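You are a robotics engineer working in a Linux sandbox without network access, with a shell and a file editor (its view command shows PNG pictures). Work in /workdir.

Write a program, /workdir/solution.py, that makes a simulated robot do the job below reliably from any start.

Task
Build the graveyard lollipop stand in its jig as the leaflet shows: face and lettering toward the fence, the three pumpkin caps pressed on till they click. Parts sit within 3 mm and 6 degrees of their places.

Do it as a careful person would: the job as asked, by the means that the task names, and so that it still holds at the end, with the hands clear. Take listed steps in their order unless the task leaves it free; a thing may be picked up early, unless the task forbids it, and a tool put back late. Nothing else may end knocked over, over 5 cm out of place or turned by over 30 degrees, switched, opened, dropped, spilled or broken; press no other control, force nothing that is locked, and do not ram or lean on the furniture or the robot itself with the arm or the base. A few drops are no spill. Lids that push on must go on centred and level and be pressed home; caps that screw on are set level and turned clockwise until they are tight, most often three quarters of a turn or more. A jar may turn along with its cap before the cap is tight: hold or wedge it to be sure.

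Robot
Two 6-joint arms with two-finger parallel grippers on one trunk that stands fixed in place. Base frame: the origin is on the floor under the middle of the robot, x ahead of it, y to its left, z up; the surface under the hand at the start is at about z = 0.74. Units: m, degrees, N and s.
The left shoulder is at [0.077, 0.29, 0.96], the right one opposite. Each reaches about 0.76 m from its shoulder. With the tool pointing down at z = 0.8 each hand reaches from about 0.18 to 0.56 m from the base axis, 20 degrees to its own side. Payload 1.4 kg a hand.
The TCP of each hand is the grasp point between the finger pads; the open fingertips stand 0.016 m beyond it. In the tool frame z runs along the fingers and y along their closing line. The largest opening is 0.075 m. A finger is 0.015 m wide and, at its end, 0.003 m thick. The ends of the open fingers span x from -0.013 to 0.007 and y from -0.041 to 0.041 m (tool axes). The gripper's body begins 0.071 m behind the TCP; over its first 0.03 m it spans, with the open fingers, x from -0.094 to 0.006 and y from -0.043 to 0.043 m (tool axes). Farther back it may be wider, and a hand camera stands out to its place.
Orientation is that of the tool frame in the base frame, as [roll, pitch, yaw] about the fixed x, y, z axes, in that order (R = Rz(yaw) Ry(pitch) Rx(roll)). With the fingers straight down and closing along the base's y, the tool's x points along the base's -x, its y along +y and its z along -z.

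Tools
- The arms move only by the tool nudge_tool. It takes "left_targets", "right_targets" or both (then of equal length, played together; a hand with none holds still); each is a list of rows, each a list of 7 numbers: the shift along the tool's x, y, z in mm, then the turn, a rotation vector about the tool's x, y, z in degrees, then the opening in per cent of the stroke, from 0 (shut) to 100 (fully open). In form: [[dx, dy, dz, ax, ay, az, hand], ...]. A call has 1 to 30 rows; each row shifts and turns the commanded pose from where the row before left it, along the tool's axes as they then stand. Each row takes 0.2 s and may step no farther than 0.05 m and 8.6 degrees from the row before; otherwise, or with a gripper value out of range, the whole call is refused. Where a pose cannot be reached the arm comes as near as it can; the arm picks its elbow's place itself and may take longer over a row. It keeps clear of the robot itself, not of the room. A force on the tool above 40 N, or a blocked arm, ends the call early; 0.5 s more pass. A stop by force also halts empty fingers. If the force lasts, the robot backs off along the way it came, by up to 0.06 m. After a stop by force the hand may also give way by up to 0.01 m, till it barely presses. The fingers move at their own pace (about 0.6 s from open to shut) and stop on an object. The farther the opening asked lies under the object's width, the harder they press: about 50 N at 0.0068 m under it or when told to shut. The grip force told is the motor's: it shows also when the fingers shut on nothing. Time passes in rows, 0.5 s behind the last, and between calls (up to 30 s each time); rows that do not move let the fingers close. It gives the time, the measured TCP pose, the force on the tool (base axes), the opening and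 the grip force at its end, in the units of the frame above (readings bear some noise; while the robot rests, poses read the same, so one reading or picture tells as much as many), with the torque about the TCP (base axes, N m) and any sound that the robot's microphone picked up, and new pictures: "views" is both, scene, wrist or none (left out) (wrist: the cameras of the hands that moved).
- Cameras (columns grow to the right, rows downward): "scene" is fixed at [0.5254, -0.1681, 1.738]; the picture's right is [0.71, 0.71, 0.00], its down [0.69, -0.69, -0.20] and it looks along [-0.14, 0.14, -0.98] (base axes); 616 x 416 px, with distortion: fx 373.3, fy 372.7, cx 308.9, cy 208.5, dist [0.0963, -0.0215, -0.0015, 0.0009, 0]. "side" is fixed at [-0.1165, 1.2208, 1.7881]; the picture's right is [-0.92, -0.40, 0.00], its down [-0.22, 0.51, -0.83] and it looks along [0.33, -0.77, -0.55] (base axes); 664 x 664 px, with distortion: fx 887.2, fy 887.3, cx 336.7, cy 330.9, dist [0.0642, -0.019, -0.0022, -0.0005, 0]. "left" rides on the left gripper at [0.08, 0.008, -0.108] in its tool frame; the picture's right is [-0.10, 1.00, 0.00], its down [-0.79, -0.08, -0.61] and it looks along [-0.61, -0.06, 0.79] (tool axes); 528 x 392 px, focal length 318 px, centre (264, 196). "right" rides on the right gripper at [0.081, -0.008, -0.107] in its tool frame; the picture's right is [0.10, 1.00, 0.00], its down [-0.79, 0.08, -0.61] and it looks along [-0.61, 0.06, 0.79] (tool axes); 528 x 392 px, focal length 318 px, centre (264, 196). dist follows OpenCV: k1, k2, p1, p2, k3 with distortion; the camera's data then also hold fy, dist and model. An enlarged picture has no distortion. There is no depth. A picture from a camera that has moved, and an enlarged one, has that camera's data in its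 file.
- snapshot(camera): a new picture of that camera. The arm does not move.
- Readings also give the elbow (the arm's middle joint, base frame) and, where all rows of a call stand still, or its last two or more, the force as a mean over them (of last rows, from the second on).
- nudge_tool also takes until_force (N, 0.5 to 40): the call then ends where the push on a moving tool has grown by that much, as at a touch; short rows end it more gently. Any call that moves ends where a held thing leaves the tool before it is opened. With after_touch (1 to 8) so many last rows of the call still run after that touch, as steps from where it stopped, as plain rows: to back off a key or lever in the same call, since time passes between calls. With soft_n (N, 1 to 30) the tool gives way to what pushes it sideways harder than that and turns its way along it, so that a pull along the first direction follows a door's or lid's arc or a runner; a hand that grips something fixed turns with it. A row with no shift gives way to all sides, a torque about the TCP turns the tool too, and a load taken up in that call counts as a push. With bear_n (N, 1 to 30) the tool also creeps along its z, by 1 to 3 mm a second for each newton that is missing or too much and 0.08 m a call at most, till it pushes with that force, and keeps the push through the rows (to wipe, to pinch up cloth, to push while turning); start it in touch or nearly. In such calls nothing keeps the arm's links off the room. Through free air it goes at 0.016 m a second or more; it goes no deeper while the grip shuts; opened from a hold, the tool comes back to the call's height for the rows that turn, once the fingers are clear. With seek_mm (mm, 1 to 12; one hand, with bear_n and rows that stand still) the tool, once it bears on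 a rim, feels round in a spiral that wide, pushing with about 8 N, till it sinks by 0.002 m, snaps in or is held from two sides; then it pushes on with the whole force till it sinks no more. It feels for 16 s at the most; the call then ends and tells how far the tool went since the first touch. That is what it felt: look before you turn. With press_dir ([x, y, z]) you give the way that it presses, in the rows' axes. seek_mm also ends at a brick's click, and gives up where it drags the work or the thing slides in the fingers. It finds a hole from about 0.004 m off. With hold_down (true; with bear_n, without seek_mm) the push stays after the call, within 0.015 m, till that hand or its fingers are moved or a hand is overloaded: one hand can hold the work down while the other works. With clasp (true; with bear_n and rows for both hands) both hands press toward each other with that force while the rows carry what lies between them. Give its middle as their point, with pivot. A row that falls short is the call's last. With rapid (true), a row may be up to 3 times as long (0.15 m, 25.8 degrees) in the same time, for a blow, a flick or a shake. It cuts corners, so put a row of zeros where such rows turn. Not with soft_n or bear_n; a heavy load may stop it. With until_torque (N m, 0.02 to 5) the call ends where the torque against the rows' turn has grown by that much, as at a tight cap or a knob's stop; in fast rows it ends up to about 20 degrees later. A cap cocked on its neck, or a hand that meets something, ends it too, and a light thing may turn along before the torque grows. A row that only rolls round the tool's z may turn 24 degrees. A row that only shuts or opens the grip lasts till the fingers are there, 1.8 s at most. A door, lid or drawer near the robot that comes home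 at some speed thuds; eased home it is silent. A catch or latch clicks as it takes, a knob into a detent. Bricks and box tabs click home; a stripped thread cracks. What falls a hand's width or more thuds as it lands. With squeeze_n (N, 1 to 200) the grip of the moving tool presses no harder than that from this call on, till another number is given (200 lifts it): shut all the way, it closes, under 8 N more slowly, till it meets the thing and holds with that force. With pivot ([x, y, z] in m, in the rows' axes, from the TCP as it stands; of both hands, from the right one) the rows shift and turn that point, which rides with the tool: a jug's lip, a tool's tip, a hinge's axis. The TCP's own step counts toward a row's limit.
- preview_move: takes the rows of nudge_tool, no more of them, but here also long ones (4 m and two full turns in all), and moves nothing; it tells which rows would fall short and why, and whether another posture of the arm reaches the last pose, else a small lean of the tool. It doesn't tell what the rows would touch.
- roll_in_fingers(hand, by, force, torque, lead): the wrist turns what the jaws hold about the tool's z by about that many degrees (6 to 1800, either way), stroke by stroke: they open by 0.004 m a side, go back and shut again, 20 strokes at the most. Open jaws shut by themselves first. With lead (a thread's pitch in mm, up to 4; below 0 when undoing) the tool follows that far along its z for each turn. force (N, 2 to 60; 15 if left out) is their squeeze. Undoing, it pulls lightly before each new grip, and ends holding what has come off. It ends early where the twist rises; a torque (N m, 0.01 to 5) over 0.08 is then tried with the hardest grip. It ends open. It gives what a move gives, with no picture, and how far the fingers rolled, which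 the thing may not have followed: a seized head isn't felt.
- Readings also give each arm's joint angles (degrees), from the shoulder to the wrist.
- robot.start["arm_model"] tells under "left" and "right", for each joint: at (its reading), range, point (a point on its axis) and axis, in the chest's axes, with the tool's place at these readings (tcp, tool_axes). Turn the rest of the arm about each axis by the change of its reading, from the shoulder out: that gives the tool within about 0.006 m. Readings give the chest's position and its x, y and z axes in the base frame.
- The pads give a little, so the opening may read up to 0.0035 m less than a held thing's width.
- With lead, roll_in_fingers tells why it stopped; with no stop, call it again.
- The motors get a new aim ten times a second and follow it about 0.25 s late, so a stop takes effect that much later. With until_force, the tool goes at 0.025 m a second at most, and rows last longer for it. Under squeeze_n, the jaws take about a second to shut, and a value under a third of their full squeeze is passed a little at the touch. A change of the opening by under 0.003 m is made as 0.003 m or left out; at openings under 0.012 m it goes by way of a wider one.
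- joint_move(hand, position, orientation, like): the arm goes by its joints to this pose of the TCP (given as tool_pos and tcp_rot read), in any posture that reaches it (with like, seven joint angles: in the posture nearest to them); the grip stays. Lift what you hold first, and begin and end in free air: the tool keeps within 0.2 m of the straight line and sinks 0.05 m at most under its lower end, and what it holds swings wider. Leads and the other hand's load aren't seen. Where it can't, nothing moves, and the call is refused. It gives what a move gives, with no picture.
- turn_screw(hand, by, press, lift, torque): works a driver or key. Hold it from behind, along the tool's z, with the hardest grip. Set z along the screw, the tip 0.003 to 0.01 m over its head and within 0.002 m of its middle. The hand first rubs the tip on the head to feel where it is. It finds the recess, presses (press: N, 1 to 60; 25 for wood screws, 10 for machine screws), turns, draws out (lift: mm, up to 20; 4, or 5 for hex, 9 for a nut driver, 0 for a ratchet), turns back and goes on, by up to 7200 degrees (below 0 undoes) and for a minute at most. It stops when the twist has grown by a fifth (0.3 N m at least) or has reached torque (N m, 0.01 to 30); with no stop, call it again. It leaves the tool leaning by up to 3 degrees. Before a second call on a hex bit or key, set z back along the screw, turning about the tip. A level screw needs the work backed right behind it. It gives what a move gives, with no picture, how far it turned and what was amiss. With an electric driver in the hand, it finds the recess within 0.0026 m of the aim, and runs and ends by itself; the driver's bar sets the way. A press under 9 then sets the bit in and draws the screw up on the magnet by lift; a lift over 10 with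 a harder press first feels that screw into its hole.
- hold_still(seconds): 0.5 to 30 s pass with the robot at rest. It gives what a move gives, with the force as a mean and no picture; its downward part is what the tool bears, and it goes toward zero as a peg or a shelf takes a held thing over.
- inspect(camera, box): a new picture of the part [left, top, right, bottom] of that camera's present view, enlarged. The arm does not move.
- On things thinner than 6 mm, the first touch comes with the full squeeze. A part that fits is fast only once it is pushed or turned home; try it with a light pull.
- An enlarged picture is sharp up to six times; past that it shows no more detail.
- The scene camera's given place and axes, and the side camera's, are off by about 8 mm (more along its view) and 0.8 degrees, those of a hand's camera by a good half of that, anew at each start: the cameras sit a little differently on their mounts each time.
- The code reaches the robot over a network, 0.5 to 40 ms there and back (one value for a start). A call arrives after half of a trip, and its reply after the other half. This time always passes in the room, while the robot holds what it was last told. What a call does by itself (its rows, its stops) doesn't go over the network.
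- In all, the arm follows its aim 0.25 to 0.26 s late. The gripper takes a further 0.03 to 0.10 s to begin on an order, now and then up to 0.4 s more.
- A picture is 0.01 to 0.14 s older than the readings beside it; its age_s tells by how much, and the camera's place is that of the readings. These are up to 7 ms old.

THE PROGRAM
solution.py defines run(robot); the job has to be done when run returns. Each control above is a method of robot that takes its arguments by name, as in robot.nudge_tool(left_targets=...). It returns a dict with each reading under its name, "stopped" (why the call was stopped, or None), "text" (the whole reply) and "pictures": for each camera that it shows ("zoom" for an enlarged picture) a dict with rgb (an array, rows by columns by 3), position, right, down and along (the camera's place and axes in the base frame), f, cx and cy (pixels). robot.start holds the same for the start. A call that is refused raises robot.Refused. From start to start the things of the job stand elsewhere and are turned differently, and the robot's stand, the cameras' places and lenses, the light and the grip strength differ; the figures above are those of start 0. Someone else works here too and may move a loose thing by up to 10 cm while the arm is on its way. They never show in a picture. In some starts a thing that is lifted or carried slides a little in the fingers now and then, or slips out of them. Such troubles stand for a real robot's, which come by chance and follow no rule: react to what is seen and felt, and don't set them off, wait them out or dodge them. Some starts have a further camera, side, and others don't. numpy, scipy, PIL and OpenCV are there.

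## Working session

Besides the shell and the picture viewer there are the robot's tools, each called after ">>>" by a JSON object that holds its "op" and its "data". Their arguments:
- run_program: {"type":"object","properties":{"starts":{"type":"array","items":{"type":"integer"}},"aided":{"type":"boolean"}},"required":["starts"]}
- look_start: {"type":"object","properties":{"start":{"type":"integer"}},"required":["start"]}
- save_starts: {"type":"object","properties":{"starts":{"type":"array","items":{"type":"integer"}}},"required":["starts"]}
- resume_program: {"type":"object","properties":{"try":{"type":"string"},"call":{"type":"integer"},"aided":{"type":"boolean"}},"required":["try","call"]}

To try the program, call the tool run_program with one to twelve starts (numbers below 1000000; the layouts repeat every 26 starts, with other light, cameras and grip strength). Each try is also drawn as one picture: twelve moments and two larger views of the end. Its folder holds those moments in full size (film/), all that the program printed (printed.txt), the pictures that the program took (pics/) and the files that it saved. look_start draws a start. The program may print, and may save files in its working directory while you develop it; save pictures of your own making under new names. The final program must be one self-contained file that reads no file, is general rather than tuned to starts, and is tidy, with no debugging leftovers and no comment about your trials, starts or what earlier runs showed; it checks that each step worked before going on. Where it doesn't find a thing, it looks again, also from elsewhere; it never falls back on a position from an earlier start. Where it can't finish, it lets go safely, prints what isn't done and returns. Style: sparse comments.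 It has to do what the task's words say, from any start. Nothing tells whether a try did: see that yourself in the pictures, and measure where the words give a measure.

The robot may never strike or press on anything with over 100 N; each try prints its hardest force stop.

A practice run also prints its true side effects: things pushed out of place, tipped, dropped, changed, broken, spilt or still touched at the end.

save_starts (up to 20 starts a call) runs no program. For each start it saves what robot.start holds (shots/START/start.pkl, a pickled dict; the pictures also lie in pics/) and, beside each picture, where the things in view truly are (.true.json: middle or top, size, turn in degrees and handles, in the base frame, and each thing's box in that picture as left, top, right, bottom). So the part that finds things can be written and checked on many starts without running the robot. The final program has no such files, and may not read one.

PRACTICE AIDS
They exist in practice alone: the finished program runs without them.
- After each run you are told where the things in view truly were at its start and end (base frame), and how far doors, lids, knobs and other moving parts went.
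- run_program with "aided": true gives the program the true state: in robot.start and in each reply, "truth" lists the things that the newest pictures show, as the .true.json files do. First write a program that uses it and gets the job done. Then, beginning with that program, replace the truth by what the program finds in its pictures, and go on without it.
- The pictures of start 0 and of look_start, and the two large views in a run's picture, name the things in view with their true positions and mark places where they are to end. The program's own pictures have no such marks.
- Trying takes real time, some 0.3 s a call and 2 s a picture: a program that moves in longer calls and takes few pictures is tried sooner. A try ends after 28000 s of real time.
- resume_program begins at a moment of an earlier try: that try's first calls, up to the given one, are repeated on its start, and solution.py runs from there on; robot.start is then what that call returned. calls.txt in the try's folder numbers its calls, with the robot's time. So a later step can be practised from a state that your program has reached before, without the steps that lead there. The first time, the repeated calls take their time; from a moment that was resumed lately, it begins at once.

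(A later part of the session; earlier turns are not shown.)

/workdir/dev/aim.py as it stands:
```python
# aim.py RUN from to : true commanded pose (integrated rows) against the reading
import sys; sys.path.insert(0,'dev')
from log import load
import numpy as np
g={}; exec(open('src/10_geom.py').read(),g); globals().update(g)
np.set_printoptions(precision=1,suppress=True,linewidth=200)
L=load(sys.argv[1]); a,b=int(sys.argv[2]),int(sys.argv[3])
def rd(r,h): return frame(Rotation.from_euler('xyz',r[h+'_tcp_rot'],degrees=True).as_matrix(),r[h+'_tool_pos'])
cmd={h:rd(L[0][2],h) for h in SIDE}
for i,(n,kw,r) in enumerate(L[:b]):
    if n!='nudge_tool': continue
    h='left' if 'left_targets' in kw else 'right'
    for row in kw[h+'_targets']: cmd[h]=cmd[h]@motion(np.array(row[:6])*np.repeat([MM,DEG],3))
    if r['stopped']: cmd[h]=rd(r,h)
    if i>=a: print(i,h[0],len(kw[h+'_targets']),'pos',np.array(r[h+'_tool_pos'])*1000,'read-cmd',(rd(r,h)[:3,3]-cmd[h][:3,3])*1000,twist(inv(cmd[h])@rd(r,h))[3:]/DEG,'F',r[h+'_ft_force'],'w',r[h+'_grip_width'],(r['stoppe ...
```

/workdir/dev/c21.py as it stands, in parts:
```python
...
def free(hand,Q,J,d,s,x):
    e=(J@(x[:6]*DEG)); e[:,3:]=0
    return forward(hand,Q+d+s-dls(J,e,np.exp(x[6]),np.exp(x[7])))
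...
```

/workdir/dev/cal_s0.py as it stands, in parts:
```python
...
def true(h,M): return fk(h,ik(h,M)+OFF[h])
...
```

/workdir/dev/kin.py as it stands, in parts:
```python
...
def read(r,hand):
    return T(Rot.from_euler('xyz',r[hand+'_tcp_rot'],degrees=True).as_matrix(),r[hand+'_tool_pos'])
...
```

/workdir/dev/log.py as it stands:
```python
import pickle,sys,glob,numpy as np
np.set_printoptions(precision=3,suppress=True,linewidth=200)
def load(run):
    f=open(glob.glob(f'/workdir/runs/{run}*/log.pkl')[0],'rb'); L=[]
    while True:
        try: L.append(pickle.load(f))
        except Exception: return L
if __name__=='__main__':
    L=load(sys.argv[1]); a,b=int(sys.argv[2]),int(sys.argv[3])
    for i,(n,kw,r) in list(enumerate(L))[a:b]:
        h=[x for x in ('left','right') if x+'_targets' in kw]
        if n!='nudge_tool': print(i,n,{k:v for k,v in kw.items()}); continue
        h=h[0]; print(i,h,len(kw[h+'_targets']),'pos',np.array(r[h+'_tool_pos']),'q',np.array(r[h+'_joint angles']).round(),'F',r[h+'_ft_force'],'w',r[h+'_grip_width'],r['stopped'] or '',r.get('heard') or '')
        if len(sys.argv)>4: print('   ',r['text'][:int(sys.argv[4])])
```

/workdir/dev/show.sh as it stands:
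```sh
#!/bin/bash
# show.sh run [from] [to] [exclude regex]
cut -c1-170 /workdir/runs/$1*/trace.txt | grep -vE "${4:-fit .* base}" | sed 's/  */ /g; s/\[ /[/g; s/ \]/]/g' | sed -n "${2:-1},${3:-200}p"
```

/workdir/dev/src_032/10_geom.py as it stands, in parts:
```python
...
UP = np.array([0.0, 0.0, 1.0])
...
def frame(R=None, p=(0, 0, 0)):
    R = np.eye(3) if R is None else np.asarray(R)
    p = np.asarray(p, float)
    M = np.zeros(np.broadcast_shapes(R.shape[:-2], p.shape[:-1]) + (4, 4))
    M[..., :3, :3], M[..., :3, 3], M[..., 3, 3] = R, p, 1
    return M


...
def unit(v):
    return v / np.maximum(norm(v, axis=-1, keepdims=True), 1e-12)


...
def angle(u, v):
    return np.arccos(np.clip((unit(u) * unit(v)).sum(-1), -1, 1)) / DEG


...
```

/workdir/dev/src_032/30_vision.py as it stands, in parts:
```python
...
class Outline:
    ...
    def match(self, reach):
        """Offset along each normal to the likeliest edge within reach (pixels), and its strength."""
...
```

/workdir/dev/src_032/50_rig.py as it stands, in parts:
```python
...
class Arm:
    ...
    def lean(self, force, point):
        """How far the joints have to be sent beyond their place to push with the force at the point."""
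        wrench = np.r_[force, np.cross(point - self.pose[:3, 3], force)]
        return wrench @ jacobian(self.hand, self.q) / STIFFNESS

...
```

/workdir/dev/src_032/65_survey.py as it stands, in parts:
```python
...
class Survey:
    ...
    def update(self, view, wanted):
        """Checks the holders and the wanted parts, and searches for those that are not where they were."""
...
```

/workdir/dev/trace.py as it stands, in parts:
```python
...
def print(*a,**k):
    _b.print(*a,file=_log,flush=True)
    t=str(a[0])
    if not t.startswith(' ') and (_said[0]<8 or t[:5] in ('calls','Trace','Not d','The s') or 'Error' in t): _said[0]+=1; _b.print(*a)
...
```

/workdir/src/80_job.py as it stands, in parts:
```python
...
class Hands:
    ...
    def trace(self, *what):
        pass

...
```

```bash
cd /workdir; python3 dev/aim.py 030_start6 630 660 | cut -c1-130;  python3 dev/aim.py 032_start28 1172 1180 | cut -c1-130; python3 dev/aim.py 031_start7 1006 1012 | cut -c1-130;  python3 dev/aim.py 030_start4 2333 2339 | cut -c1-130
```

```text
632 l 30 pos [373.9 158.  954.2] read-cmd [ 1.8  3.6 -0.3] [0.3 0.6 0.2] F [-1.2, 1.7, 0.1] w 0.0254  
633 l 30 pos [402.3 136.1 943.7] read-cmd [-150.6  119.2   61.5] [ 7.9 17.4 18. ] F [-1.3, 1.4, -1.5] w 0.0254  
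634 l 17 pos [402.2 135.9 943.7] read-cmd [-186.   147.3   76.7] [10.  21.8 22.3] F [-0.5, 1.2, -0.8] w 0.0254  
635 l 30 pos [402.2 135.9 943.7] read-cmd [-414.   195.8   62.2] [18.7 41.7 43.6] F [-1.7, 0.5, -1.2] w 0.0254  
636 l 13 pos [402.3 135.9 943.8] read-cmd [-428.9  200.1   62.2] [19.5 43.3 44.9] F [-0.8, 0.6, 0.5] w 0.0254  
637 l 30 pos [402.3 135.8 943.8] read-cmd [-634.7  150.5  -36.3] [28.1 63.2 66.3] F [0.0, 0.0, -0.3] w 0.0254  
638 l 13 pos [402.3 135.8 943.8] read-cmd [-649.1  148.2  -42.2] [29.  64.9 67.6] F [-0.9, 0.2, -0.1] w 0.0254  
645 l 30 pos [402.3 135.7 943.9] read-cmd [-767.1   19.4 -198. ] [37.3 84.4 88.8] F [-0.6, 0.9, 0.0] w 0.0254  
646 l 13 pos [402.4 135.7 943.9] read-cmd [-776.    11.5 -208.1] [38.3 86.  90.2] F [-1.5, 1.4, -0.2] w 0.0254  
647 l 30 pos [402.4 135.7 943.9] read-cmd [-769.6 -152.4 -375. ] [ 46.4 105.4 111.6] F [-0.4, 0.4, 0.1] w 0.0254  
648 l 13 pos [402.4 135.7 943.9] read-cmd [-770.6 -163.2 -386.3] [ 47.5 106.9 113. ] F [-1.3, 1.4, -0.2] w 0.0254  
649 l 30 pos [402.4 135.7 944. ] read-cmd [-641.1 -308.5 -516.2] [ -48.2 -109.8 -116.8] F [0.5, 0.6, -0.5] w 0.0254  
650 l 13 pos [402.4 135.7 944. ] read-cmd [-633.6 -318.7 -525.6] [ -48.  -108.1 -115.2] F [-0.6, 0.2, 0.6] w 0.0254  
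657 l 30 pos [402.5 135.6 944.1] read-cmd [-420.2 -397.6 -581.9] [-38.3 -88.5 -94.9] F [-0.9, 0.8, 0.1] w 0.0254  
658 l 13 pos [402.5 135.6 944.1] read-cmd [-406.6 -403.8 -586.6] [-37.9 -86.8 -93.4] F [-0.1, -0.2, -0.8] w 0.0254  
659 l 30 pos [402.8 135.5 944. ] read-cmd [-174.7 -389.8 -555. ] [-28.5 -67.2 -72.9] F [-0.6, 0.5, -1.0] w 0.0254  
1173 r 12 pos [696.8 -30.8 789. ] read-cmd [-1.7 -1.  -3.7] [0.4 0.1 0.2] F [0.4, 0.8, -0.6] w 0.0257  
1174 r 30 pos [ 699.3 -135.6 1025.9] read-cmd [222.2 -69.7 125.1] [-13.1 -12.4  27.8] F [3.8, 0.5, -0.7] w 0.0257  
1175 r 12 pos [ 698.6 -137.6 1032.9] read-cmd [221.5 -71.7 132.1] [-13.6 -12.6  28.2] F [-1.7, -0.5, -0.3] w 0.0257  
1176 r 22 pos [697.6 -31.2 788.2] read-cmd [280.1  -2.6 144.2] [ -9.8 -12.3  30. ] F [0.9, 0.2, -0.3] w 0.0254  
1178 r 30 pos [ 385.7 -273.7 1440.2] read-cmd [102.8 -17.3  78.9] [ 31.7 -10.9   2.7] F [-0.5, 1.2, -2.6] w 0.0254  
1179 r 30 pos [373.9   0.6 913.3] read-cmd [246.5 143.  115.7] [ 8.4 -1.6 33. ] F [0.1, 0.5, 0.4] w 0.0254  
1008 l 30 pos [202.2 193.6 790.9] read-cmd [20.2 -9.  -3.1] [ 1.6 -1.  -0.8] F [0.8, 0.4, -0.7] w 0.0245  
1009 l 8 pos [200.5 193.6 791.6] read-cmd [16.7 -9.4 -1.9] [ 2.2 -0.1 -0.5] F [0.9, -0.1, -0.2] w 0.0245  
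1010 l 30 pos [599.1 -13.2 875.4] read-cmd [ 16.5 -13.   35.7] [2.1 3.  3.7] F [-6.4, 1.5, 3.6] w 0.0245  
1011 l 5 pos [598.9 -12.7 876. ] read-cmd [ 16.7 -13.8  33.7] [2.2 2.8 3.5] F [-1.6, 0.1, 2.6] w 0.0245  
2333 r 3 pos [394.7  34.3 940.2] read-cmd [ 9.3 -4.8 -2. ] [-0.3  0.5 -0.2] F [-0.6, -0.7, 0.5] w 0.0398  
2334 r 14 pos [398.7  36.6 940.5] read-cmd [ 9.4 -4.4 -3.2] [-1.8 -0.1 -0. ] F [1.5, 0.5, -0.5] w 0.0398  
2335 r 15 pos [397.2  56.7 941.4] read-cmd [15.2 -7.8 -3.6] [-2.5  0.2  0.7] F [-0.7, 0.2, 2.0] w 0.0398  
2336 r 12 pos [391.1  61.  941.4] read-cmd [14.7 -7.  -3.4] [-2.9 -0.3  0.8] F [0.3, 0.1, 0.1] w 0.0398  
2337 r 11 pos [387.4  79.9 941.6] read-cmd [15.6 -6.4 -5. ] [-3.2 -0.2  0.9] F [-0.1, -0.2, 0.0] w 0.0398  
2338 r 9 pos [386.9  79.9 942. ] read-cmd [15.8 -5.9 -5.2] [-3.4 -0.   0.8] F [0.1, -0.1, 0.9] w 0.0398  
```

```bash
cd /workdir; cat > dev/leans.py <<'E'
import sys,glob,re
for d in sorted(glob.glob(f'runs/{sys.argv[1]}*')):
    out={k:[] for k in ('yellow','purple','red')}; last=None; step=''; call=0
    for l in open(d+'/trace.txt'):
        m=re.match(r'\s+\[(\d+)\] (\w+)(.*)',l)
        if m:
            call=int(m[1])
            if m[2]=='pick':
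                for k in out:
                    if k in m[3]: out[k].append('P')
        m=re.match(r'\s+fit \d+ (\w+)',l)
        if m and m[1]!='base': last=m[1]
        m=re.match(r'\s+result ([\d.]+) .* lean (\S+) (\S+)',l)
        if m and last in out and float(m[1])<9: out[last].append(f'{call}:({m[2]},{m[3]})')
    print(d)
    for k,v in out.items(): print('  ',k[0],' '.join(v))
E
python3 dev/leans.py 032
```

```text
runs/032_start11
   y P 435:(-0.2,-0.1) 721:(-0.1,-0.1) 1197:(-0.1,-0.2) 1501:(-0.1,-0.1)
   p P 577:(0.2,-0.5) 721:(0.0,-0.0) 1197:(-0.1,-0.1) 1501:(0.0,0.2)
   r P P 653:(-3.5,-3.8) 669:(-3.8,-3.8) P 713:(-1.5,3.4) 721:(-1.1,3.4) 1197:(-1.2,3.5) 1501:(-1.3,3.8) 1543:(-1.6,3.7) 1562:(-1.6,3.8) P 1630:(0.7,-0.8)
runs/032_start13
   y P 416:(-0.4,-0.4) 605:(0.0,0.0) 1117:(-0.0,-0.1) 1577:(0.1,0.2)
   p P P 499:(-1.5,-1.1) 605:(-1.7,-1.1) 1117:(-3.7,-2.0) 1151:(-3.6,-2.1) 1172:(-3.5,-2.1) P 1231:(0.7,-3.7) 1577:(1.0,-3.5)
   r P 597:(-1.1,-0.8) 605:(-0.9,-0.7) 1117:(-1.7,-1.9) 1577:(-2.0,-2.4)
runs/032_start14
   y P 381:(-3.5,2.8) 399:(-3.7,2.9) P 458:(3.5,-3.6) 476:(3.5,-3.8) P 519:(-3.5,3.5) 537:(-3.7,3.6) P 582:(0.9,-3.6) 786:(1.0,-3.5) 1550:(1.5,-3.5)
   p P 671:(3.6,1.5) 786:(3.7,1.4) 806:(3.8,1.5) 826:(3.9,1.6) P 869:(-2.4,-3.9) 887:(-1.7,-3.7) P 931:(-3.8,-1.6) 949:(-3.5,-1.4) 1550:(-3.6,-1.9) 1584:(-3.7,-2.0) 1602:(-3.9,-1.6) P 1638:(-0.9,-2.0)
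   r P 778:(3.5,1.0) 786:(3.6,1.0) 1550:(3.5,0.3)
runs/032_start27
   y P 451:(-3.6,0.1) 654:(-3.0,-0.6) 1173:(-3.0,-1.1) 1469:(-3.5,-1.2)
   p P 534:(0.1,0.0) 654:(-0.1,-0.1) 1173:(0.2,0.0) 1469:(-0.1,0.0)
   r P 646:(-0.1,0.3) 654:(0.1,0.4) 1173:(-0.0,-0.1) 1469:(-0.1,-0.2)
runs/032_start28
   y P P P 468:(-3.8,-1.0) 895:(-3.7,-3.8) 915:(-3.7,-3.8) 935:(-3.5,-3.7) P 977:(-0.5,0.1) 1739:(-0.1,-0.1) 2118:(0.1,0.1)
   p P 590:(-3.7,3.9) 608:(-3.6,3.9) P 672:(0.5,-2.2) 895:(2.8,-3.6) 985:(3.9,-3.6) 1003:(3.6,-3.6) P P P P 1251:(-0.7,-3.5) 1739:(-0.8,-3.7) 2118:(-1.1,-3.6)
   r P 750:(-3.9,-3.7) 768:(-3.7,-3.5) P 831:(-2.9,-3.5) 848:(-2.6,-3.7) P 886:(1.1,0.4) 895:(1.2,0.3) 1739:(3.6,3.5) 1773:(4.3,4.2) 1793:(3.8,3.7) P 1834:(-3.6,-0.7) 2118:(-3.6,-1.1)
runs/032_start3
   y P 374:(-3.9,-3.5) 392:(-3.6,-3.9) P 427:(-3.8,3.6) 444:(-3.6,3.6) P 488:(-3.8,-0.2) 1042:(-3.7,-3.5) 1062:(-3.7,-4.1) 1080:(-3.8,-4.0) P 1124:(-3.7,-1.6) 1142:(-3.8,-2.3) P 1186:(-1.6,3.8) 1820:(-3.8,3.8) 2212:(-3.7,4.0)
   p P 595:(3.5,-2.5) 614:(4.0,-3.7) P 666:(-0.3,0.1) 1042:(0.1,-0.1) 1820:(-0.0,-0.1) 2212:(0.2,-0.0)
   r P 912:(3.8,-3.9) P 959:(3.9,-3.4) 976:(3.9,-3.9) P 1034:(-1.6,-1.3) 1042:(-1.6,-1.3) 1820:(-3.4,-3.2) 1854:(-3.6,-3.5) 1872:(-3.7,-3.9) P 1934:(0.0,3.6) 2212:(0.3,3.6)
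runs/032_start30
   y P 616:(2.0,-1.6) 831:(3.8,-2.0) 850:(3.4,-4.0) 869:(3.5,-3.7) P 938:(3.6,3.8) 955:(3.5,3.5) P 1006:(-4.0,3.5) 1025:(-3.9,3.7) P 1084:(0.6,2.6) 1589:(3.5,3.4) 1623:(3.8,3.5) 1642:(3.9,3.7) P 1679:(-0.2,-0.0) 2043:(0.0,0.0)
   p P P 717:(-3.8,0.5) 831:(-3.6,0.5) 1589:(-3.6,0.5) 2043:(-3.7,0.5)
   r P 823:(-1.5,0.3) 831:(-1.5,0.3) 1589:(-3.6,1.0) 2043:(-3.6,1.0)
runs/032_start33
   y P 361:(-2.8,-0.5) 648:(-3.8,-3.6) 668:(-3.8,-4.0) 687:(-3.7,-4.0) P 735:(0.7,-1.7) 1246:(1.5,-3.8) 1279:(1.6,-4.0) 1298:(1.6,-3.8) P 1356:(-0.2,-0.7) 1860:(0.0,0.0)
   p P P 487:(-3.6,3.3) 506:(-3.6,3.6) P 554:(-3.5,-0.7) 648:(-3.7,-0.9) 1246:(-3.6,-3.6) 1364:(-3.3,-3.8) 1383:(-3.6,-3.5) P 1426:(-3.6,1.2) 1860:(-3.6,3.5) 1900:(-3.7,3.6) 1917:(-3.4,3.7) P 1965:(0.2,-3.6)
   r P 640:(3.5,0.0) 648:(3.5,0.2) 1246:(3.5,0.1) 1860:(3.7,0.6)
```

```bash
cd /workdir; cat > dev/rel.py <<'E'
import sys,glob,re,os,pickle
import numpy as np
g={}; exec(open('src/10_geom.py').read(),g); globals().update(g)
np.set_printoptions(precision=1,suppress=True,linewidth=200,sign=' ')
def rd(r,h): return frame(Rotation.from_euler('xyz',r[h+'_tcp_rot'],degrees=True).as_matrix(),r[h+'_tool_pos'])
rows=[]
for d in sorted(glob.glob(f'runs/{sys.argv[1]}*')):
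    f=open(d+'/log.pkl','rb'); L=[]
    while True:
        try: n,kw,r=pickle.load(f); r.pop('pictures',None); L.append((n,kw,r))
        except Exception: break
    T=open(d+'/trace.txt').read().split('\n')
    for i,l in enumerate(T):
        if l.startswith('    plumb') and 'let_go' in T[i+1]:
            m=re.match(r'\s+\[(\d+)\] let_go (\w+)',T[i+1]); c,h=int(m[1]),m[2]
            off=np.array(re.findall(r'\[([^]]*)\]',l)[0].split(),float); tw=np.array(re.findall(r'\[([^]]*)\]',l)[1].split(),float)
            res=[x for x in T[i+2:i+9] if 'result' in x]
            if not res: continue
            m=re.match(r'\s+result ([\d.]+) .* lean (\S+) (\S+)',res[0]); lean=np.array([float(m[2]),float(m[3])])
            if float(m[1])>9: continue
            # c = hold_still, c-1 open, c-2 squeeze, c-3 line, c-4 last look
            P=[rd(L[k][2],h) for k in (c-6,c-3,c-2,c-1,c)]
            y=P[1][:3,1]; z=P[1][:3,2]; e=unit(y[:2]); free=np.array([-e[1],e[0]]); free*=np.sign(free@z[:2])
            mv=lambda a,b:np.array([(b-a)[:2,3]@e,(b-a)[:2,3]@free,(b-a)[2,3]])*1000
            rows.append((lean@free,f"{d[13:]:>3} {c:4d} {h[0]} tilt {angle(z,-UP):2.0f} cl.z {y[2]: .2f} | off {np.array([off[:2]@e,off[:2]@free,off[2]])} moved {mv(P[0],P[1])} {mv(P[1],P[3])} w {L[c-3][2][h+'_grip_width']*1000:.1f} {L[c-2][2][h+'_grip_width']*1000:.1f} {L[c][2][h+'_grip_width']*1000:.1f} -> cl {lean@e: .1f} free {lean@free: .1f}"))
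for _,r in sorted(rows): print(r)
E
python3 dev/rel.py 032
```

```text
Traceback (most recent call last):
  File "/workdir/dev/rel.py", line 22, in <module>
    P=[rd(L[k][2],h) for k in (c-6,c-3,c-2,c-1,c)]
       ~~^^^^^^^^^^^
  File "/workdir/dev/rel.py", line 5, in rd
    def rd(r,h): return frame(Rotation.from_euler('xyz',r[h+'_tcp_rot'],degrees=True).as_matrix(),r[h+'_tool_pos'])
                                                        ~^^^^^^^^^^^^^^
KeyError: 'right_tcp_rot'
```

```bash
cd /workdir; sed -i 's/for k in (c-6,c-3,c-2,c-1,c)\]/for k in (max(j for j in range(c-12,c-3) if L[j][0]=="hold_still"),c-3,c-2,c-1,c)]/' dev/rel.py; python3 dev/rel.py 032
```

```text
t28  750 r tilt 54 cl.z  0.01 | off [ 0.   0.3  0.9] moved [-0.2 -0.5  0.2] [-0.6  1.2  1.5] w 24.0 24.6 28.4 -> cl -0.1 free -5.4
 t3  374 r tilt 60 cl.z -0.00 | off [-0.1  0.6  0.1] moved [-0.2  0.1  0.2] [-1.  -0.1  0.1] w 25.0 25.5 28.5 -> cl -0.9 free -5.2
t11  653 r tilt 52 cl.z -0.01 | off [-0.2  0.5  0.6] moved [ 0.1  0.2  0.7] [-0.4  0.9  1.6] w 24.9 25.2 28.5 -> cl -0.2 free -5.2
 t3  427 l tilt 61 cl.z -0.00 | off [-0.5  0.2  0.2] moved [ 0.1 -0.3 -0.1] [ 0.1  0.  -0.1] w 25.0 25.3 28.3 -> cl  1.3 free -5.1
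t30 1006 l tilt 70 cl.z -0.05 | off [ 0.4  0.6  0.2] moved [ 0.   0.4  0. ] [ 0.4 -0.   0.1] w 24.8 24.8 28.8 -> cl -1.8 free -5.0
t14  519 l tilt 74 cl.z -0.03 | off [ 0.1  0.   0.3] moved [ 0.4 -0.1 -0.1] [ 0.1  0.1  0.1] w 24.8 25.4 28.3 -> cl  0.2 free -4.9
 t3  959 r tilt 26 cl.z -0.39 | off [ 0.4  0.3  0.1] moved [ 0.3  0.7  0.3] [ 0.2 -0.7 -0.1] w 26.2 26.5 29.5 -> cl -1.6 free -4.9
t28  590 l tilt 56 cl.z  0.10 | off [ 0.6  0.2  0.2] moved [-0.1  0.3  0.1] [ 0.   0.  -0.7] w 25.1 25.4 29.4 -> cl -2.6 free -4.7
t14  869 r tilt 60 cl.z -0.46 | off [-0.3  0.2  0.3] moved [ 0.4  0.6  0. ] [-0.2 -0.1  0. ] w 25.4 26.0 29.3 -> cl -0.0 free -4.6
t14  381 l tilt 71 cl.z -0.05 | off [-0.4  0.4  0.3] moved [-0.3  0.3  0. ] [ 0.4  0.1  0.4] w 24.1 24.8 27.8 -> cl  0.9 free -4.4
t33  487 l tilt 51 cl.z  0.03 | off [-0.6 -0.2  0.4] moved [-0.2 -0.1 -0.1] [ 0.  -0.1  1.8] w 24.3 24.9 28.9 -> cl -2.7 free -4.1
 t3 1186 l tilt 80 cl.z  0.02 | off [-0.2 -0.   0.1] moved [-0.3 -0.2  0.1] [-0.3 -0.  -0.5] w 24.5 25.0 28.8 -> cl -1.6 free -3.8
 t3  488 l tilt 61 cl.z -0.06 | off [-0.2  0.4  0.2] moved [-0.5  0.2 -0.1] [ 0.3 -0.4 -0.3] w 24.8 25.3 29.3 -> cl -0.2 free -3.8
t28  468 r tilt 74 cl.z  0.10 | off [ 0.6  0.2  0.3] moved [ 0.1  0.5  0.1] [-0.2  0.  -0.5] w 24.0 24.6 27.8 -> cl -1.1 free -3.8
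t28  831 r tilt 29 cl.z -0.45 | off [-0.4  0.3  0.3] moved [-0.4  0.1  0.4] [-0.5  0.6 -0.2] w 25.4 25.9 28.9 -> cl  2.7 free -3.7
t33 1965 r tilt 33 cl.z -0.47 | off [-0.1  0.   0.1] moved [-0.5  0.  -0.2] [ 0.1  0.1  0.1] w 25.6 26.2 30.2 -> cl -1.0 free -3.5
t11  713 l tilt 51 cl.z  0.08 | off [ 0.3 -0.5  0.2] moved [-0.1 -0.2  0. ] [ 0.1 -0.1  0. ] w 24.6 24.9 27.9 -> cl -1.6 free -3.4
t14  931 r tilt 49 cl.z -0.46 | off [ 0.2  0.1  0.6] moved [-0.1  0.  -0.2] [-0.3  0.1  1.6] w 25.4 26.0 29.0 -> cl  2.5 free -3.3
t27  451 l tilt 49 cl.z  0.06 | off [-0.3  0.3  0.5] moved [ 0.9 -0.3  1.4] [ 0.   0.2  0.5] w 24.3 24.8 27.8 -> cl -2.0 free -3.0
t13 1231 r tilt 46 cl.z -0.41 | off [ 0.   0.8  2. ] moved [-0.3 -0.8 -1.1] [-0.4  1.2  3. ] w 26.0 26.5 29.4 -> cl -2.3 free -3.0
t33  361 r tilt 63 cl.z -0.04 | off [ 0.2  0.   0.2] moved [-0.1 -0.2  0.4] [ 0.2  0.   0.6] w 24.9 25.5 28.5 -> cl  1.0 free -2.7
t30 1084 l tilt 39 cl.z -0.41 | off [ 0.4  0.2  0.4] moved [-0.1  0.1  0.7] [-0.7 -0.2  0.2] w 26.4 26.8 29.8 -> cl -0.6 free -2.6
t14 1638 r tilt 50 cl.z -0.49 | off [ 0.  -0.1  0.5] moved [ 0.2 -0.4  0.2] [ 0.1  0.1  0.4] w 25.6 26.3 29.3 -> cl -0.3 free -2.2
 t3 1034 r tilt 48 cl.z -0.01 | off [ 0.9 -0.6  0.2] moved [ 0.5 -0.6  0.2] [ 0.1 -1.2 -1. ] w 24.3 24.5 28.5 -> cl -0.8 free -1.9
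t13  499 r tilt 71 cl.z -0.03 | off [-0.4 -0.4  0.4] moved [-0.5 -0.9 -0.2] [ 0.4 -0.3 -0.4] w 24.1 24.6 27.5 -> cl  0.3 free -1.8
t30  717 r tilt 57 cl.z -0.39 | off [ 0.4  0.6  0.3] moved [ 0.3  0.1  0.5] [-1.4  1.4  2.1] w 26.0 26.4 30.4 -> cl  3.5 free -1.6
t30  823 r tilt 73 cl.z  0.06 | off [ 0.8 -0.3  0.8] moved [-0.6  0.2 -0.1] [ 1.2 -0.1  0.3] w 24.2 24.8 27.8 -> cl  0.7 free -1.4
t13  597 r tilt 50 cl.z -0.02 | off [ 1.   0.2  0.2] moved [-0.2 -0.2  0.7] [ 0.1 -0.1  0.1] w 24.1 24.8 27.7 -> cl  0.3 free -1.3
t33  554 r tilt 34 cl.z -0.48 | off [ 0.1  0.3  0.1] moved [ 0.1  0.2  0.8] [ 1.  -0.6 -3.4] w 26.0 26.6 30.2 -> cl  3.5 free -0.6
t27  646 l tilt 72 cl.z -0.04 | off [ 0.1  0.3  0.4] moved [-0.1  0.4  1.3] [ 0.8  0.8  0.9] w 24.2 24.8 28.6 -> cl -0.1 free -0.3
t13  416 l tilt 73 cl.z -0.07 | off [-0.1  0.   0.3] moved [-0.2  0.1  0.1] [-0.5  0.1  0.2] w 24.4 24.8 27.7 -> cl -0.5 free -0.3
 t3  666 l tilt 52 cl.z  0.00 | off [-0.3 -0.3  0.1] moved [ 0.2 -0.4  1.1] [-0.2  0.2  0. ] w 24.3 24.8 27.8 -> cl -0.2 free -0.2
t11  435 r tilt 62 cl.z  0.01 | off [ 0.   0.4  0.3] moved [ 0.2 -0.2  0. ] [-0.3  0.2  0.3] w 24.3 24.6 28.5 -> cl  0.0 free -0.2
t28  977 l tilt 73 cl.z  0.12 | off [ 0.3 -0.   0.3] moved [ 0.1 -0.2 -0.2] [-0.3 -0.1 -0.5] w 25.1 25.1 28.6 -> cl -0.5 free -0.2
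t28  886 r tilt 34 cl.z -0.48 | off [ 0.1  0.2  0.4] moved [-0.3  0.3  0.8] [ 0.1  0.2 -0.8] w 25.7 26.2 29.2 -> cl -1.2 free -0.2
t30 1679 l tilt 70 cl.z -0.03 | off [ 0.5 -0.4  0.2] moved [ 0.1 -0.   1.1] [ 0.1 -0.2 -0.9] w 24.8 25.2 28.0 -> cl -0.2 free -0.1
t27  534 r tilt 72 cl.z  0.03 | off [-0.4  0.3  0.2] moved [-0.1  0.1  0.5] [-0.4  0.4  0.5] w 25.0 25.2 28.2 -> cl -0.1 free  0.1
t28 1834 r tilt 35 cl.z -0.48 | off [ 0.5 -0.2  0.1] moved [-0.   0.2  0. ] [ 0.3 -0.  -1.9] w 25.9 26.2 29.7 -> cl  3.7 free  0.1
t33 1426 r tilt 34 cl.z -0.48 | off [ 0.   0.2  0.3] moved [ 0.4  0.1  0.1] [-0.2 -0.1  0. ] w 25.8 26.2 29.3 -> cl  3.8 free  0.3
t11  577 l tilt 51 cl.z  0.05 | off [ 0.3  0.5  0.5] moved [-0.1  0.2  4.7] [ 0.4  0.8 -0.3] w 24.9 25.2 28.8 -> cl  0.2 free  0.5
 t3 1124 l tilt 71 cl.z  0.03 | off [-0.1  0.4  0.3] moved [-0.5  0.3  0.1] [ 0.   0.  -0.1] w 24.5 24.8 27.8 -> cl -4.0 free  0.6
t33 1356 l tilt 71 cl.z  0.03 | off [ 0.3  0.6  0.5] moved [-0.1  0.2  0.1] [ 0.8  0.1  0.6] w 24.5 25.1 27.6 -> cl -0.4 free  0.6
t11 1630 l tilt 41 cl.z  0.07 | off [ 0.4  0.4  0.8] moved [ 0.1 -0.2 -0.4] [ 0.2  0.6  1.9] w 24.6 24.9 27.9 -> cl  0.5 free  0.9
t33  735 l tilt 69 cl.z  0.04 | off [ 0.1  0.2  0.1] moved [ 1.3 -1.4  2.6] [-1.   1.4 -1.6] w 24.9 24.9 27.9 -> cl  0.7 free  1.7
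t28  672 l tilt 55 cl.z  0.10 | off [ 0.   0.2  1.2] moved [ 0.7  0.2  3.2] [-0.  -0.2 -3.6] w 24.3 24.8 27.8 -> cl -0.1 free  2.3
t30  616 r tilt 47 cl.z -0.47 | off [ 1.3  1.1  2. ] moved [-0.1  0.3 -0.4] [-0.2 -1.1 -3.9] w 25.4 26.0 30.0 -> cl  0.3 free  2.5
 t3  595 l tilt 51 cl.z  0.00 | off [ 0.4  0.5  0.1] moved [ 0.4 -0.1  1. ] [ 0.4  0.1 -3.2] w 25.0 25.5 29.0 -> cl  2.7 free  3.3
t33  640 r tilt 73 cl.z -0.04 | off [ 0.5 -0.3  0.6] moved [ 0.5 -0.1 -0.2] [-0.1  0.4  0.4] w 24.3 24.9 27.9 -> cl -0.9 free  3.4
t28 1251 l tilt 72 cl.z  0.13 | off [-0.3  0.3  1.2] moved [ 1.1 -0.3  4.3] [-0.4  0.2 -2.4] w 24.3 24.8 27.8 -> cl -0.7 free  3.5
t14  582 l tilt 61 cl.z -0.02 | off [-0.2  0.3  0.8] moved [-0.4  0.4  0.6] [ 0.5  0.2  1. ] w 24.2 24.8 27.8 -> cl -1.2 free  3.5
 t3 1934 r tilt 25 cl.z -0.39 | off [ 1.7 -1.6  0.8] moved [ 0.1  0.5  6.2] [ 1.2 -1.3 -1.6] w 25.5 26.0 30.0 -> cl  0.8 free  3.5
t14  778 r tilt 75 cl.z -0.06 | off [-0.4  0.2  0.2] moved [ 0.6 -0.2 -0.1] [-0.4  0.5  0.4] w 24.1 24.7 27.7 -> cl -0.9 free  3.5
t14  671 r tilt 77 cl.z -0.46 | off [ 0.   0.   0.6] moved [ 0.   0.3  0.7] [ 0.1 -0.1 -0.2] w 25.4 26.1 29.4 -> cl -1.3 free  3.7
t30  938 r tilt 51 cl.z -0.45 | off [-0.1 -0.4  2. ] moved [-0.3 -0.3  0.5] [-0.9  0.5  3.6] w 26.4 26.6 29.2 -> cl -2.3 free  4.7
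t14  458 l tilt 62 cl.z -0.03 | off [ 0.5  0.4  0.2] moved [ 0.3  0.4 -0.2] [ 0.3 -0.1  0. ] w 24.3 25.0 27.9 -> cl -1.6 free  4.8
```

```bash
cd /workdir; ls start0/pics shots/0 shots/0/pics; python3 -c "
import json
d=json.load(open('shots/0/pics/000_scene.true.json'))
print(json.dumps(d)[:3500])"
```

```text
shots/0:
pics
start.pkl

shots/0/pics:
000_left.json
000_left.png
000_left.true.json
000_right.json
000_right.png
000_right.true.json
000_scene.json
000_scene.png
000_scene.true.json
000_side.json
000_side.png
000_side.true.json

start0/pics:
000_left.json
000_left.png
000_right.json
000_right.png
000_scene.json
000_scene.png
000_side.json
000_side.png
{"time_s": 0.0, "things": [{"name": "pegged tree half", "centre": [0.513, -0.289, 0.816], "size": [0.084, 0.009, 0.143], "yaw": -101.0, "tilt": 0, "foot_top_z": [0.745, 0.888], "box": [252, 302, 285, 326]}, {"name": "forked tree half", "centre": [0.579, -0.302, 0.817], "size": [0.084, 0.009, 0.142], "yaw": -101.0, "tilt": 0, "foot_top_z": [0.746, 0.888], "box": [270, 327, 302, 352]}, {"name": "round gravestone", "centre": [0.368, -0.301, 0.782], "size": [0.044, 0.009, 0.075], "yaw": -101.0, "tilt": 0, "foot_top_z": [0.745, 0.82], "box": [218, 267, 238, 280]}, {"name": "cross gravestone", "centre": [0.436, -0.315, 0.788], "size": [0.044, 0.009, 0.087], "yaw": -101.0, "tilt": 0, "foot_top_z": [0.745, 0.832], "box": [231, 291, 251, 304]}, {"name": "pointed gravestone", "centre": [0.383, -0.223, 0.786], "size": [0.044, 0.009, 0.083], "yaw": -101.0, "tilt": 0, "foot_top_z": [0.745, 0.828], "box": [246, 248, 264, 261]}, {"name": "plywood ghost", "centre": [0.452, -0.236, 0.796], "size": [0.058, 0.009, 0.103], "yaw": -101.0, "tilt": 0, "foot_top_z": [0.745, 0.848], "box": [258, 270, 280, 287]}, {"name": "fence post", "centre":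 [0.65, 0.058, 0.768], "size": [0.015, 0.015, 0.056], "yaw": 169.0, "tilt": 0, "foot_top_z": [0.74, 0.796], "box": [402, 247, 411, 254]}, {"name": "fence post", "centre": [0.199, 0.049, 0.768], "size": [0.015, 0.015, 0.056], "yaw": -145.0, "tilt": 0, "foot_top_z": [0.74, 0.796], "box": [277, 132, 284, 142]}, {"name": "fence post", "centre": [0.6, 0.112, 0.768], "size": [0.015, 0.015, 0.056], "yaw": 70.0, "tilt": 0, "foot_top_z": [0.74, 0.796], "box": [402, 219, 410, 225]}, {"name": "fence rail", "centre": [0.33, -0.042, 0.756], "size": [0.244, 0.02, 0.009], "yaw": -118.0, "tilt": 0, "foot_top_z": [0.752, 0.761], "box": [296, 176, 335, 195]}, {"name": "yellow ball lollipop", "centre": [0.2, 0.219, 0.748], "size": [0.026, 0.026, 0.103], "yaw": -161.0, "tilt": 83, "foot_top_z": [0.726, 0.77], "box": [318, 81, 334, 110]}, {"name": "purple ball lollipop", "centre": [0.625, -0.036, 0.748], "size": [0.026, 0.026, 0.103], "yaw": 20.0, "tilt": 83, "foot_top_z": [0.726, 0.77], "box": [363, 251, 380, 289]}, {"name": "red ball lollipop", "centre": [0.361, 0.11, 0.748], "size": [0.026, 0.026, 0.103], "yaw": -96.0, "tilt": 83, "foot_top_z": [0.726, 0.77], "box": [323, 148, 351, 178]}, {"name": "pumpkin cap", "centre": [0.404, 0.293, 0.771], "size": [0.024, 0.024, 0.023], "yaw": -95.0, "tilt": 0, "foot_top_z": [0.76, 0.783], "box": [392, 120, 401, 130]}, {"name": "pumpkin cap", "centre": [0.468, 0.288, 0.771], "size": [0.024, 0.024, 0.023], "yaw": -95.0, "tilt": 0, "foot_top_z": [0.76, 0.783], "box": [408, 138, 418, 147]}, {"name": "pumpkin cap", "centre": [0.533, 0.282, 0.771], "size": [0.024, 0.024, 0.023], "yaw": -95.0, "tilt": 0, "foot_top_z": [0.76, 0.783], "box": [425, 154, 436, 165]}]}
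```

View /workdir/start0/pics/000_side.png

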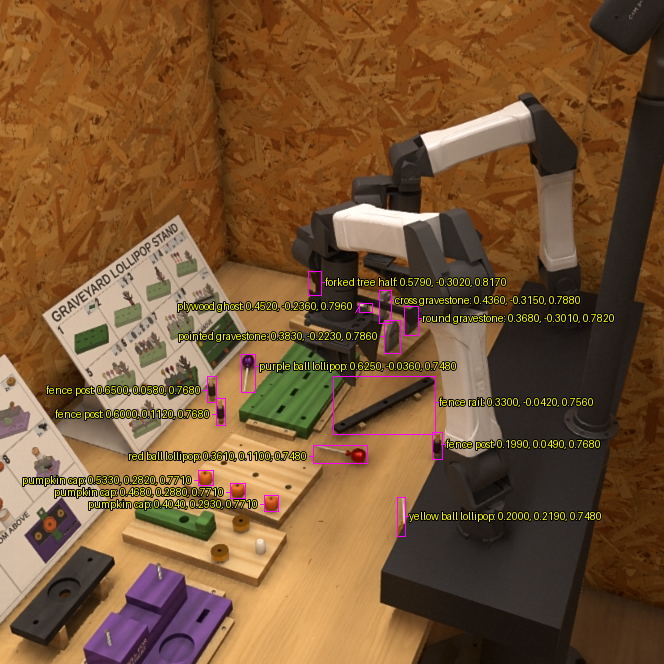

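```bash
cd /workdir; dev/show.sh 032_start3 1 9000 "fit .*base|survey|checkpoint|let_go|shut|push" | awk '/STEP 4/{p=1} /STEP 5/{exit} p' | sed 's/F \[[^]]*\]//; s/ z \[.*//' | cut -c1-110 | head -70; grep -n "find red" runs/032_start3/trace.txt
```

```text
 STEP 4 red
 [683] examine red [-152. -4. -15.] tilt 83
 fit 153 red sup 0.98/0.96 n 1140
 fit 154 red sup 0.98/0.96 n 1141
 fit 155 red sup 0.43/0.37 n 790
 fit 156 red sup 0.54/0.45 n 532
 fit 157 red sup 0.46/0.37 n 713
 result 249.1 [-286. -70.7 -5.4] lean 53.3 19.8 yaw 21
 [692] pick left red w4 play 14 tilt 3 at [-4. 0. 58.]
 fit 158 red sup 0.97/0.97 n 556
 fit 159 red sup 0.97/0.95 n 1695
 [707] hand_over to right w26 tilt 27 at [-2. 1. 86.] gap 8.4
 fit 160 red sup 0.93/0.92 n 782
 fit 161 red sup 0.89/0.89 n 419
 fit 162 red sup 0.92/0.89 n 1203
 [730] insert right tilt 27 at [-3. 1. 85.]
 fit 165 red sup 0.95/0.94 n 769
 hover [2.3 4.8 32.8] [2.3 4.8 32.8 1.7 0.2 -0.]  w 25.7 
 fit 168 red sup 0.95/0.93 n 812
 hover [-2. 1.1 20.5] [-2. 1.1 20.5 0.1 0.4 0.]  w 25.7 
 fit 171 red sup 0.95/0.93 n 806
 hover [1.1 -0.5 20.3] [1.1 -0.5 20.3 -0.1 -0.2 0.1]  w 25.7 
 lower 11.3 [-5.5 3.3 20.1 0.6 0.9 -0.1]  w 25.7 
 circle 20.1 [-0.4 0.6 24.2 0.1 0.3 -0.1]  w 25.5 
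 lower 15.2 [0.7 -0.2 17. -0.2 -0.5 -0.2]  w 25.5 
 lower 8.0 [0.9 0.3 12.5 0. -0. -0.2]  w 25.5 
 lower 3.5 [1.4 0.4 3.6 -0. -0.2 -0.3]  w 25.5 
 lower -5.0 [0.4 0.7 0.7 0. -0. -0.1]  w 25.5 
 fit 174 red sup 0.93/0.91 n 682
 plumb [-1.6 -0.7 2.] [0. -0.4 2.2 1.3 -0.2 -135.3]  w 25.5 
 fit 177 red sup 0.94/0.93 n 680
 plumb [0.8 0.1 2.] [0.6 0.5 3.3 -0. 0.3 -135.1]  w 25.5 
 fit 180 red sup 0.94/0.94 n 703
 plumb [0.6 0.4 2.] [0.6 -0. 3.1 -0.1 -0.3 -135.5]  w 25.5 
 fit 183 red sup 0.93/0.92 n 737
 plumb [0.6 -0.2 2.] [0.5 -0.1 10.8 -0. 0.1 -135.7]  w 25.5 
 fit 186 red sup 0.48/0.36 n 806
 [817] examine red [48. 34. 86.] tilt 0
 fit 188 red sup 0.47/0.31 n 699
 fit 189 red sup 0.40/0.25 n 681
 fit 190 red sup 0.27/0.18 n 758
 fit 191 red sup 0.32/0.20 n 496
 fit 192 red sup 0.32/0.21 n 461
red: the red is not where it seemed to be
 [828] recover 
 find red (np.float64(0.35), array([87., 31., -15.]), 83)
 [837] seek 
 fit 194 red sup 0.59/0.59 n 108
 fit 195 red sup 0.55/0.55 n 112
 fit 196 red sup 0.69/0.69 n 110
 fit 197 red sup 0.00/0.00 n 0
 fit 198 red sup 0.58/0.58 n 79
 fit 199 red sup 0.56/0.56 n 96
 find red (np.float64(0.32), array([124., 36., -15.]), 82)
 fit 200 red sup 0.60/0.60 n 64
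 fit 201 red sup 0.57/0.57 n 84
 fit 202 red sup 0.57/0.57 n 126
 fit 203 red sup 0.54/0.54 n 90
 fit 204 red sup 0.76/0.76 n 24
 fit 205 red sup 0.40/0.40 n 25
 find red (np.float64(0.39), array([150., -17., -14.]), 83)
 fit 206 red sup 0.74/0.74 n 36
 fit 207 red sup 0.69/0.69 n 56
 fit 208 red sup 0.47/0.47 n 83
 fit 209 red sup 0.33/0.33 n 86
 fit 210 red sup 0.50/0.50 n 68
 fit 211 red sup 0.55/0.55 n 93
 find red (np.float64(0.4), array([52., 87., 13.]), 83)
 fit 212 red sup 0.51/0.51 n 39
 fit 213 red sup 0.48/0.48 n 13
4:    find red (np.float64(1.02), array([-152.,   -4.,  -15.]), 83)
280:    find red (np.float64(0.35), array([ 87.,  31., -15.]), 83)
289:    find red (np.float64(0.32), array([124.,  36., -15.]), 82)
296:    find red (np.float64(0.39), array([150., -17., -14.]), 83)
303:    find red (np.float64(0.4), array([52., 87., 13.]), 83)
310:    find red (np.float64(0.17), array([ 53., -99.,  13.]), 83)
311:    find red None
312:    find red None
313:    find red None
314:    find red None
315:    find red None
316:    find red None
317:    find red None
318:    find red None
319:    find red None
320:    find red None
321:    find red None
322:    find red None
323:    find red None
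324:    find red None
325:    find red None
326:    find red None
```

```bash
cd /workdir; python3 dev/aim.py 032_start3 728 818 | cut -c1-130; dev/show.sh 032_start3 1 9000 "fit |survey|checkpoint|let_go|shut|push|find red None" | awk '/837\] seek/{p=1} /STEP 5/{exit} p' | sed 's/F \[[^]]*\]//; s/ z \[.*//' | cut -c1-110 | head -20
```

```text
732 l 9 pos [604.5  26.  840.7] read-cmd [-1.   2.2 -1.2] [-0.3 -0.4 -0. ] F [6.5, -1.0, -0.7] w 0.0249  
733 l 4 pos [603.4  24.6 839.1] read-cmd [-2.1  0.8 -2.8] [-0.2 -0.4 -0.1] F [1.1, -0.3, -0.9] w 0.0249  
734 l 3 pos [603.5  24.6 839.1] read-cmd [-2.   0.8 -2.8] [-0.1 -0.4 -0.1] F [0.7, -0.1, -0.1] w 0.0279  
736 l 3 pos [603.5  24.7 839.1] read-cmd [-2.   0.9 -2.8] [-0.1 -0.4 -0.1] F [-0.6, -0.7, -0.4] w 0.0359  
737 l 16 pos [602.4  67.1 853.5] read-cmd [-2.6  0.8 -4.6] [-0.1 -0.2  0.1] F [0.4, -0.3, -0.6] w 0.0359  
744 l 30 pos [ 195.1  301.9 1024.8] read-cmd [-3.5  1.5 -4.2] [ 0.1  0.  -0.5] F [-1.0, 0.3, 0.8] w 0.0359  
745 l 3 pos [ 194.6  302.6 1024.7] read-cmd [-3.6  1.9 -5. ] [ 0.3 -0.1 -0.3] F [0.7, -1.6, 0.2] w 0.0359  
746 r 30 pos [ 194.3 -299.9 1028.2] read-cmd [ 2.  -0.7  1. ] [-0.1 -0.  -0.2] F [-0.5, -0.3, -0.1] w 0.0749  
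747 r 1 pos [ 194.3 -299.9 1028.2] read-cmd [ 2.  -0.7  1. ] [-0.1 -0.  -0.2] F [0.5, 0.6, -1.0] w 0.0749  
754 r 25 pos [ 446.3 -292.   876.8] read-cmd [ 1.8 -0.5  1.6] [-0.  -0.2 -0.3] F [-1.2, 1.3, -0.2] w 0.0749  
758 r 30 pos [ 452.4 -246.8  872.3] read-cmd [ 2.5 -0.7  1.2] [ 0.2 -0.2  0. ] F [1.0, -0.4, -1.3] w 0.0749  
759 r 4 pos [ 452.5 -246.9  872.3] read-cmd [ 2.3 -0.9  1.3] [-0.1 -0.  -0. ] F [0.4, -0.3, 0.2] w 0.0749  
763 r 22 pos [ 441.2 -272.8  879.9] read-cmd [ 3.  -0.2  2. ] [-0.1  0.  -0.2] F [-0.9, -0.2, -0.4] w 0.0749  
767 r 3 pos [ 441.6 -272.9  879.9] read-cmd [ 3.4 -0.3  2. ] [-0.1 -0.1 -0.2] F [0.4, -0.5, -0.3] w 0.05  
768 r 15 pos [ 453.3 -277.4  857.6] read-cmd [ 2.6 -0.1  1.8] [ 0.1 -0.  -0.3] F [-0.3, -0.5, 0.3] w 0.05  
769 r 11 pos [ 462.4 -280.6  840.5] read-cmd [ 1.6 -0.2  1.8] [-0.1 -0.2 -0.2] F [0.6, -0.7, 1.1] w 0.05  
770 r 9 pos [ 464.6 -280.5  840.8] read-cmd [ 2.8 -0.2  2. ] [-0.1 -0.2 -0.1] F [-0.4, 0.2, -0.2] w 0.05  
771 r 3 pos [ 464.9 -280.3  841. ] read-cmd [ 3.1 -0.   2.2] [-0.2 -0.2 -0.1] F [0.6, 0.1, 0.7] w 0.035  
773 r 13 pos [ 464.6 -280.2  862. ] read-cmd [ 2.2 -0.1  1. ] [-0.1 -0.1 -0.3] F [-0.1, -0.3, 0.2] w 0.035  
774 r 30 pos [598.5 -98.9 880.1] read-cmd [ 0.6 -1.8 -1.3] [ 0.2  0.3 -0.3] F [-6.3, -3.2, -1.2] w 0.035  
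775 r 3 pos [599.2 -97.5 881.5] read-cmd [ 1.7 -0.6  0.7] [-0.2  0.  -0.3] F [-0.8, 0.1, -0.6] w 0.035  
776 l 3 pos [ 194.5  302.7 1024.7] read-cmd [-3.7  2.  -5. ] [ 0.3 -0.1 -0.3] F [0.1, 0.3, -0.3] w 0.0749  
777 l 30 pos [540.7  30.8 857.1] read-cmd [-2.3  0.9 -4.7] [-0.   0.2 -0.1] F [-0.9, 0.0, -0.8] w 0.0749  
778 l 1 pos [540.6  30.7 857. ] read-cmd [-2.4  0.8 -4.8] [ 0.1  0.2 -0.1] F [-0.8, 0.8, -0.2] w 0.0749  
785 r 13 pos [599.9 -96.5 868.4] read-cmd [ 0.9 -0.3 -1.3] [ 0.1  0.3 -0.3] F [1.3, 0.4, 0.1] w 0.035  
786 r 12 pos [601.8 -95.9 876.1] read-cmd [2.  0.6 4.4] [ 0.  -0.1 -0.2] F [0.0, 0.6, 0.0] w 0.035  
787 r 12 pos [600.9 -97.2 866.5] read-cmd [2.2 0.2 0.5] [-0.2 -0.1 -0.2] F [-0.7, -0.2, -0.9] w 0.035  
794 r 11 pos [601.  -97.8 856.9] read-cmd [ 2.2 -0.4 -0.1] [ 0.   0.1 -0.1] F [0.3, -0.2, 0.5] w 0.035  
795 r 11 pos [601.1 -96.9 851.5] read-cmd [2.3 0.4 4. ] [-0.  -0.1 -0.1] F [-1.5, -1.0, -0.7] w 0.035  
796 r 7 pos [600.2 -96.6 850.2] read-cmd [14.7  4.4 22. ] [-1.2 -3.8  1.2] F [-0.4, -0.4, 1.1] w 0.0352  
797 r 8 pos [601.1 -97.  851.8] read-cmd [2.2 0.1 0.8] [-0.1 -0.2 -0.3] F [1.7, 1.3, 0.4] w 0.035  
798 r 9 pos [601.  -97.  852.7] read-cmd [2.1 0.2 1.4] [-0.2 -0.1 -0.3] F [0.8, -0.2, 0.0] w 0.035  
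799 r 3 pos [600.5 -97.7 850.7] read-cmd [ 1.6 -0.5 -0.6] [-0.2  0.1 -0.3] F [0.3, 0.7, 0.1] w 0.0469  
800 r 8 pos [600.5 -97.4 853.5] read-cmd [ 1.7 -0.2  1.3] [-0.2 -0.1 -0.2] F [6.7, 2.5, -0.4] w 0.0469  
801 r 16 pos [577.8 -94.1 890.2] read-cmd [ 1.3 -0.4  0.2] [-0.1  0.3 -0.2] F [0.0, 0.0, 0.1] w 0.0469  
808 l 30 pos [ 195.5  303.3 1023.3] read-cmd [-3.2  0.6 -4.7] [ 0.2 -0.4 -0.3] F [0.4, -0.5, -0.1] w 0.0749  
809 l 1 pos [ 195.5  303.3 1023.3] read-cmd [-3.2  0.6 -4.7] [ 0.2 -0.4 -0.3] F [-0.1, 0.5, -0.3] w 0.0749  
810 r 30 pos [ 194.8 -298.1 1030.4] read-cmd [ 1.7 -0.5  2.7] [ 0.  -0.1 -0.2] F [0.5, -0.2, 0.2] w 0.0469  
811 r 6 pos [ 193.9 -298.8 1030.3] read-cmd [ 1.6 -0.6  0.9] [ 0.   0.2 -0.2] F [0.3, 0.0, -0.4] w 0.0469  
 [837] seek 
 find red (np.float64(0.32), array([124., 36., -15.]), 82)
 find red (np.float64(0.39), array([150., -17., -14.]), 83)
 find red (np.float64(0.4), array([52., 87., 13.]), 83)
 find red (np.float64(0.17), array([53., -99., 13.]), 83)
red: the red is nowhere to be seen
 [903] recover 
 [912] examine red [50. 36. 70.] tilt 0
 result 2.6 [-1.4 1.9 0.5] lean 3.8 -3.9 yaw -134
 [922] reseat 
 [922] pick right red w26 play 14 tilt 28 at [-2. -0. 86.]
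 lower -5.0 [-1.6 0.3 -0.7 -0. 0.3 0.]  w 26.2 
 plumb [-0. 0.5 2.] [0.8 0.2 2.7 0.5 -0.6 -135.1]  w 26.2 
 plumb [-0.5 -0. 0.1] [-0.2 -0.2 0.1 0.2 -0.3 -135.1]  w 26.2 
 result 4.1 [-0.6 0.1 0.2] lean 3.9 -3.4 yaw -135
 [976] examine red [55. 31. 70.] tilt 5
 result 3.6 [-0.9 1.1 0.4] lean 3.9 -3.9 yaw -134
 [987] reseat 
 [987] pick right red w26 play 14 tilt 47 at [0. 0. 90.]
 lower -5.0 [-0.3 -0.9 -0.6 0. 0.2 0.1]  w 24.3 
```

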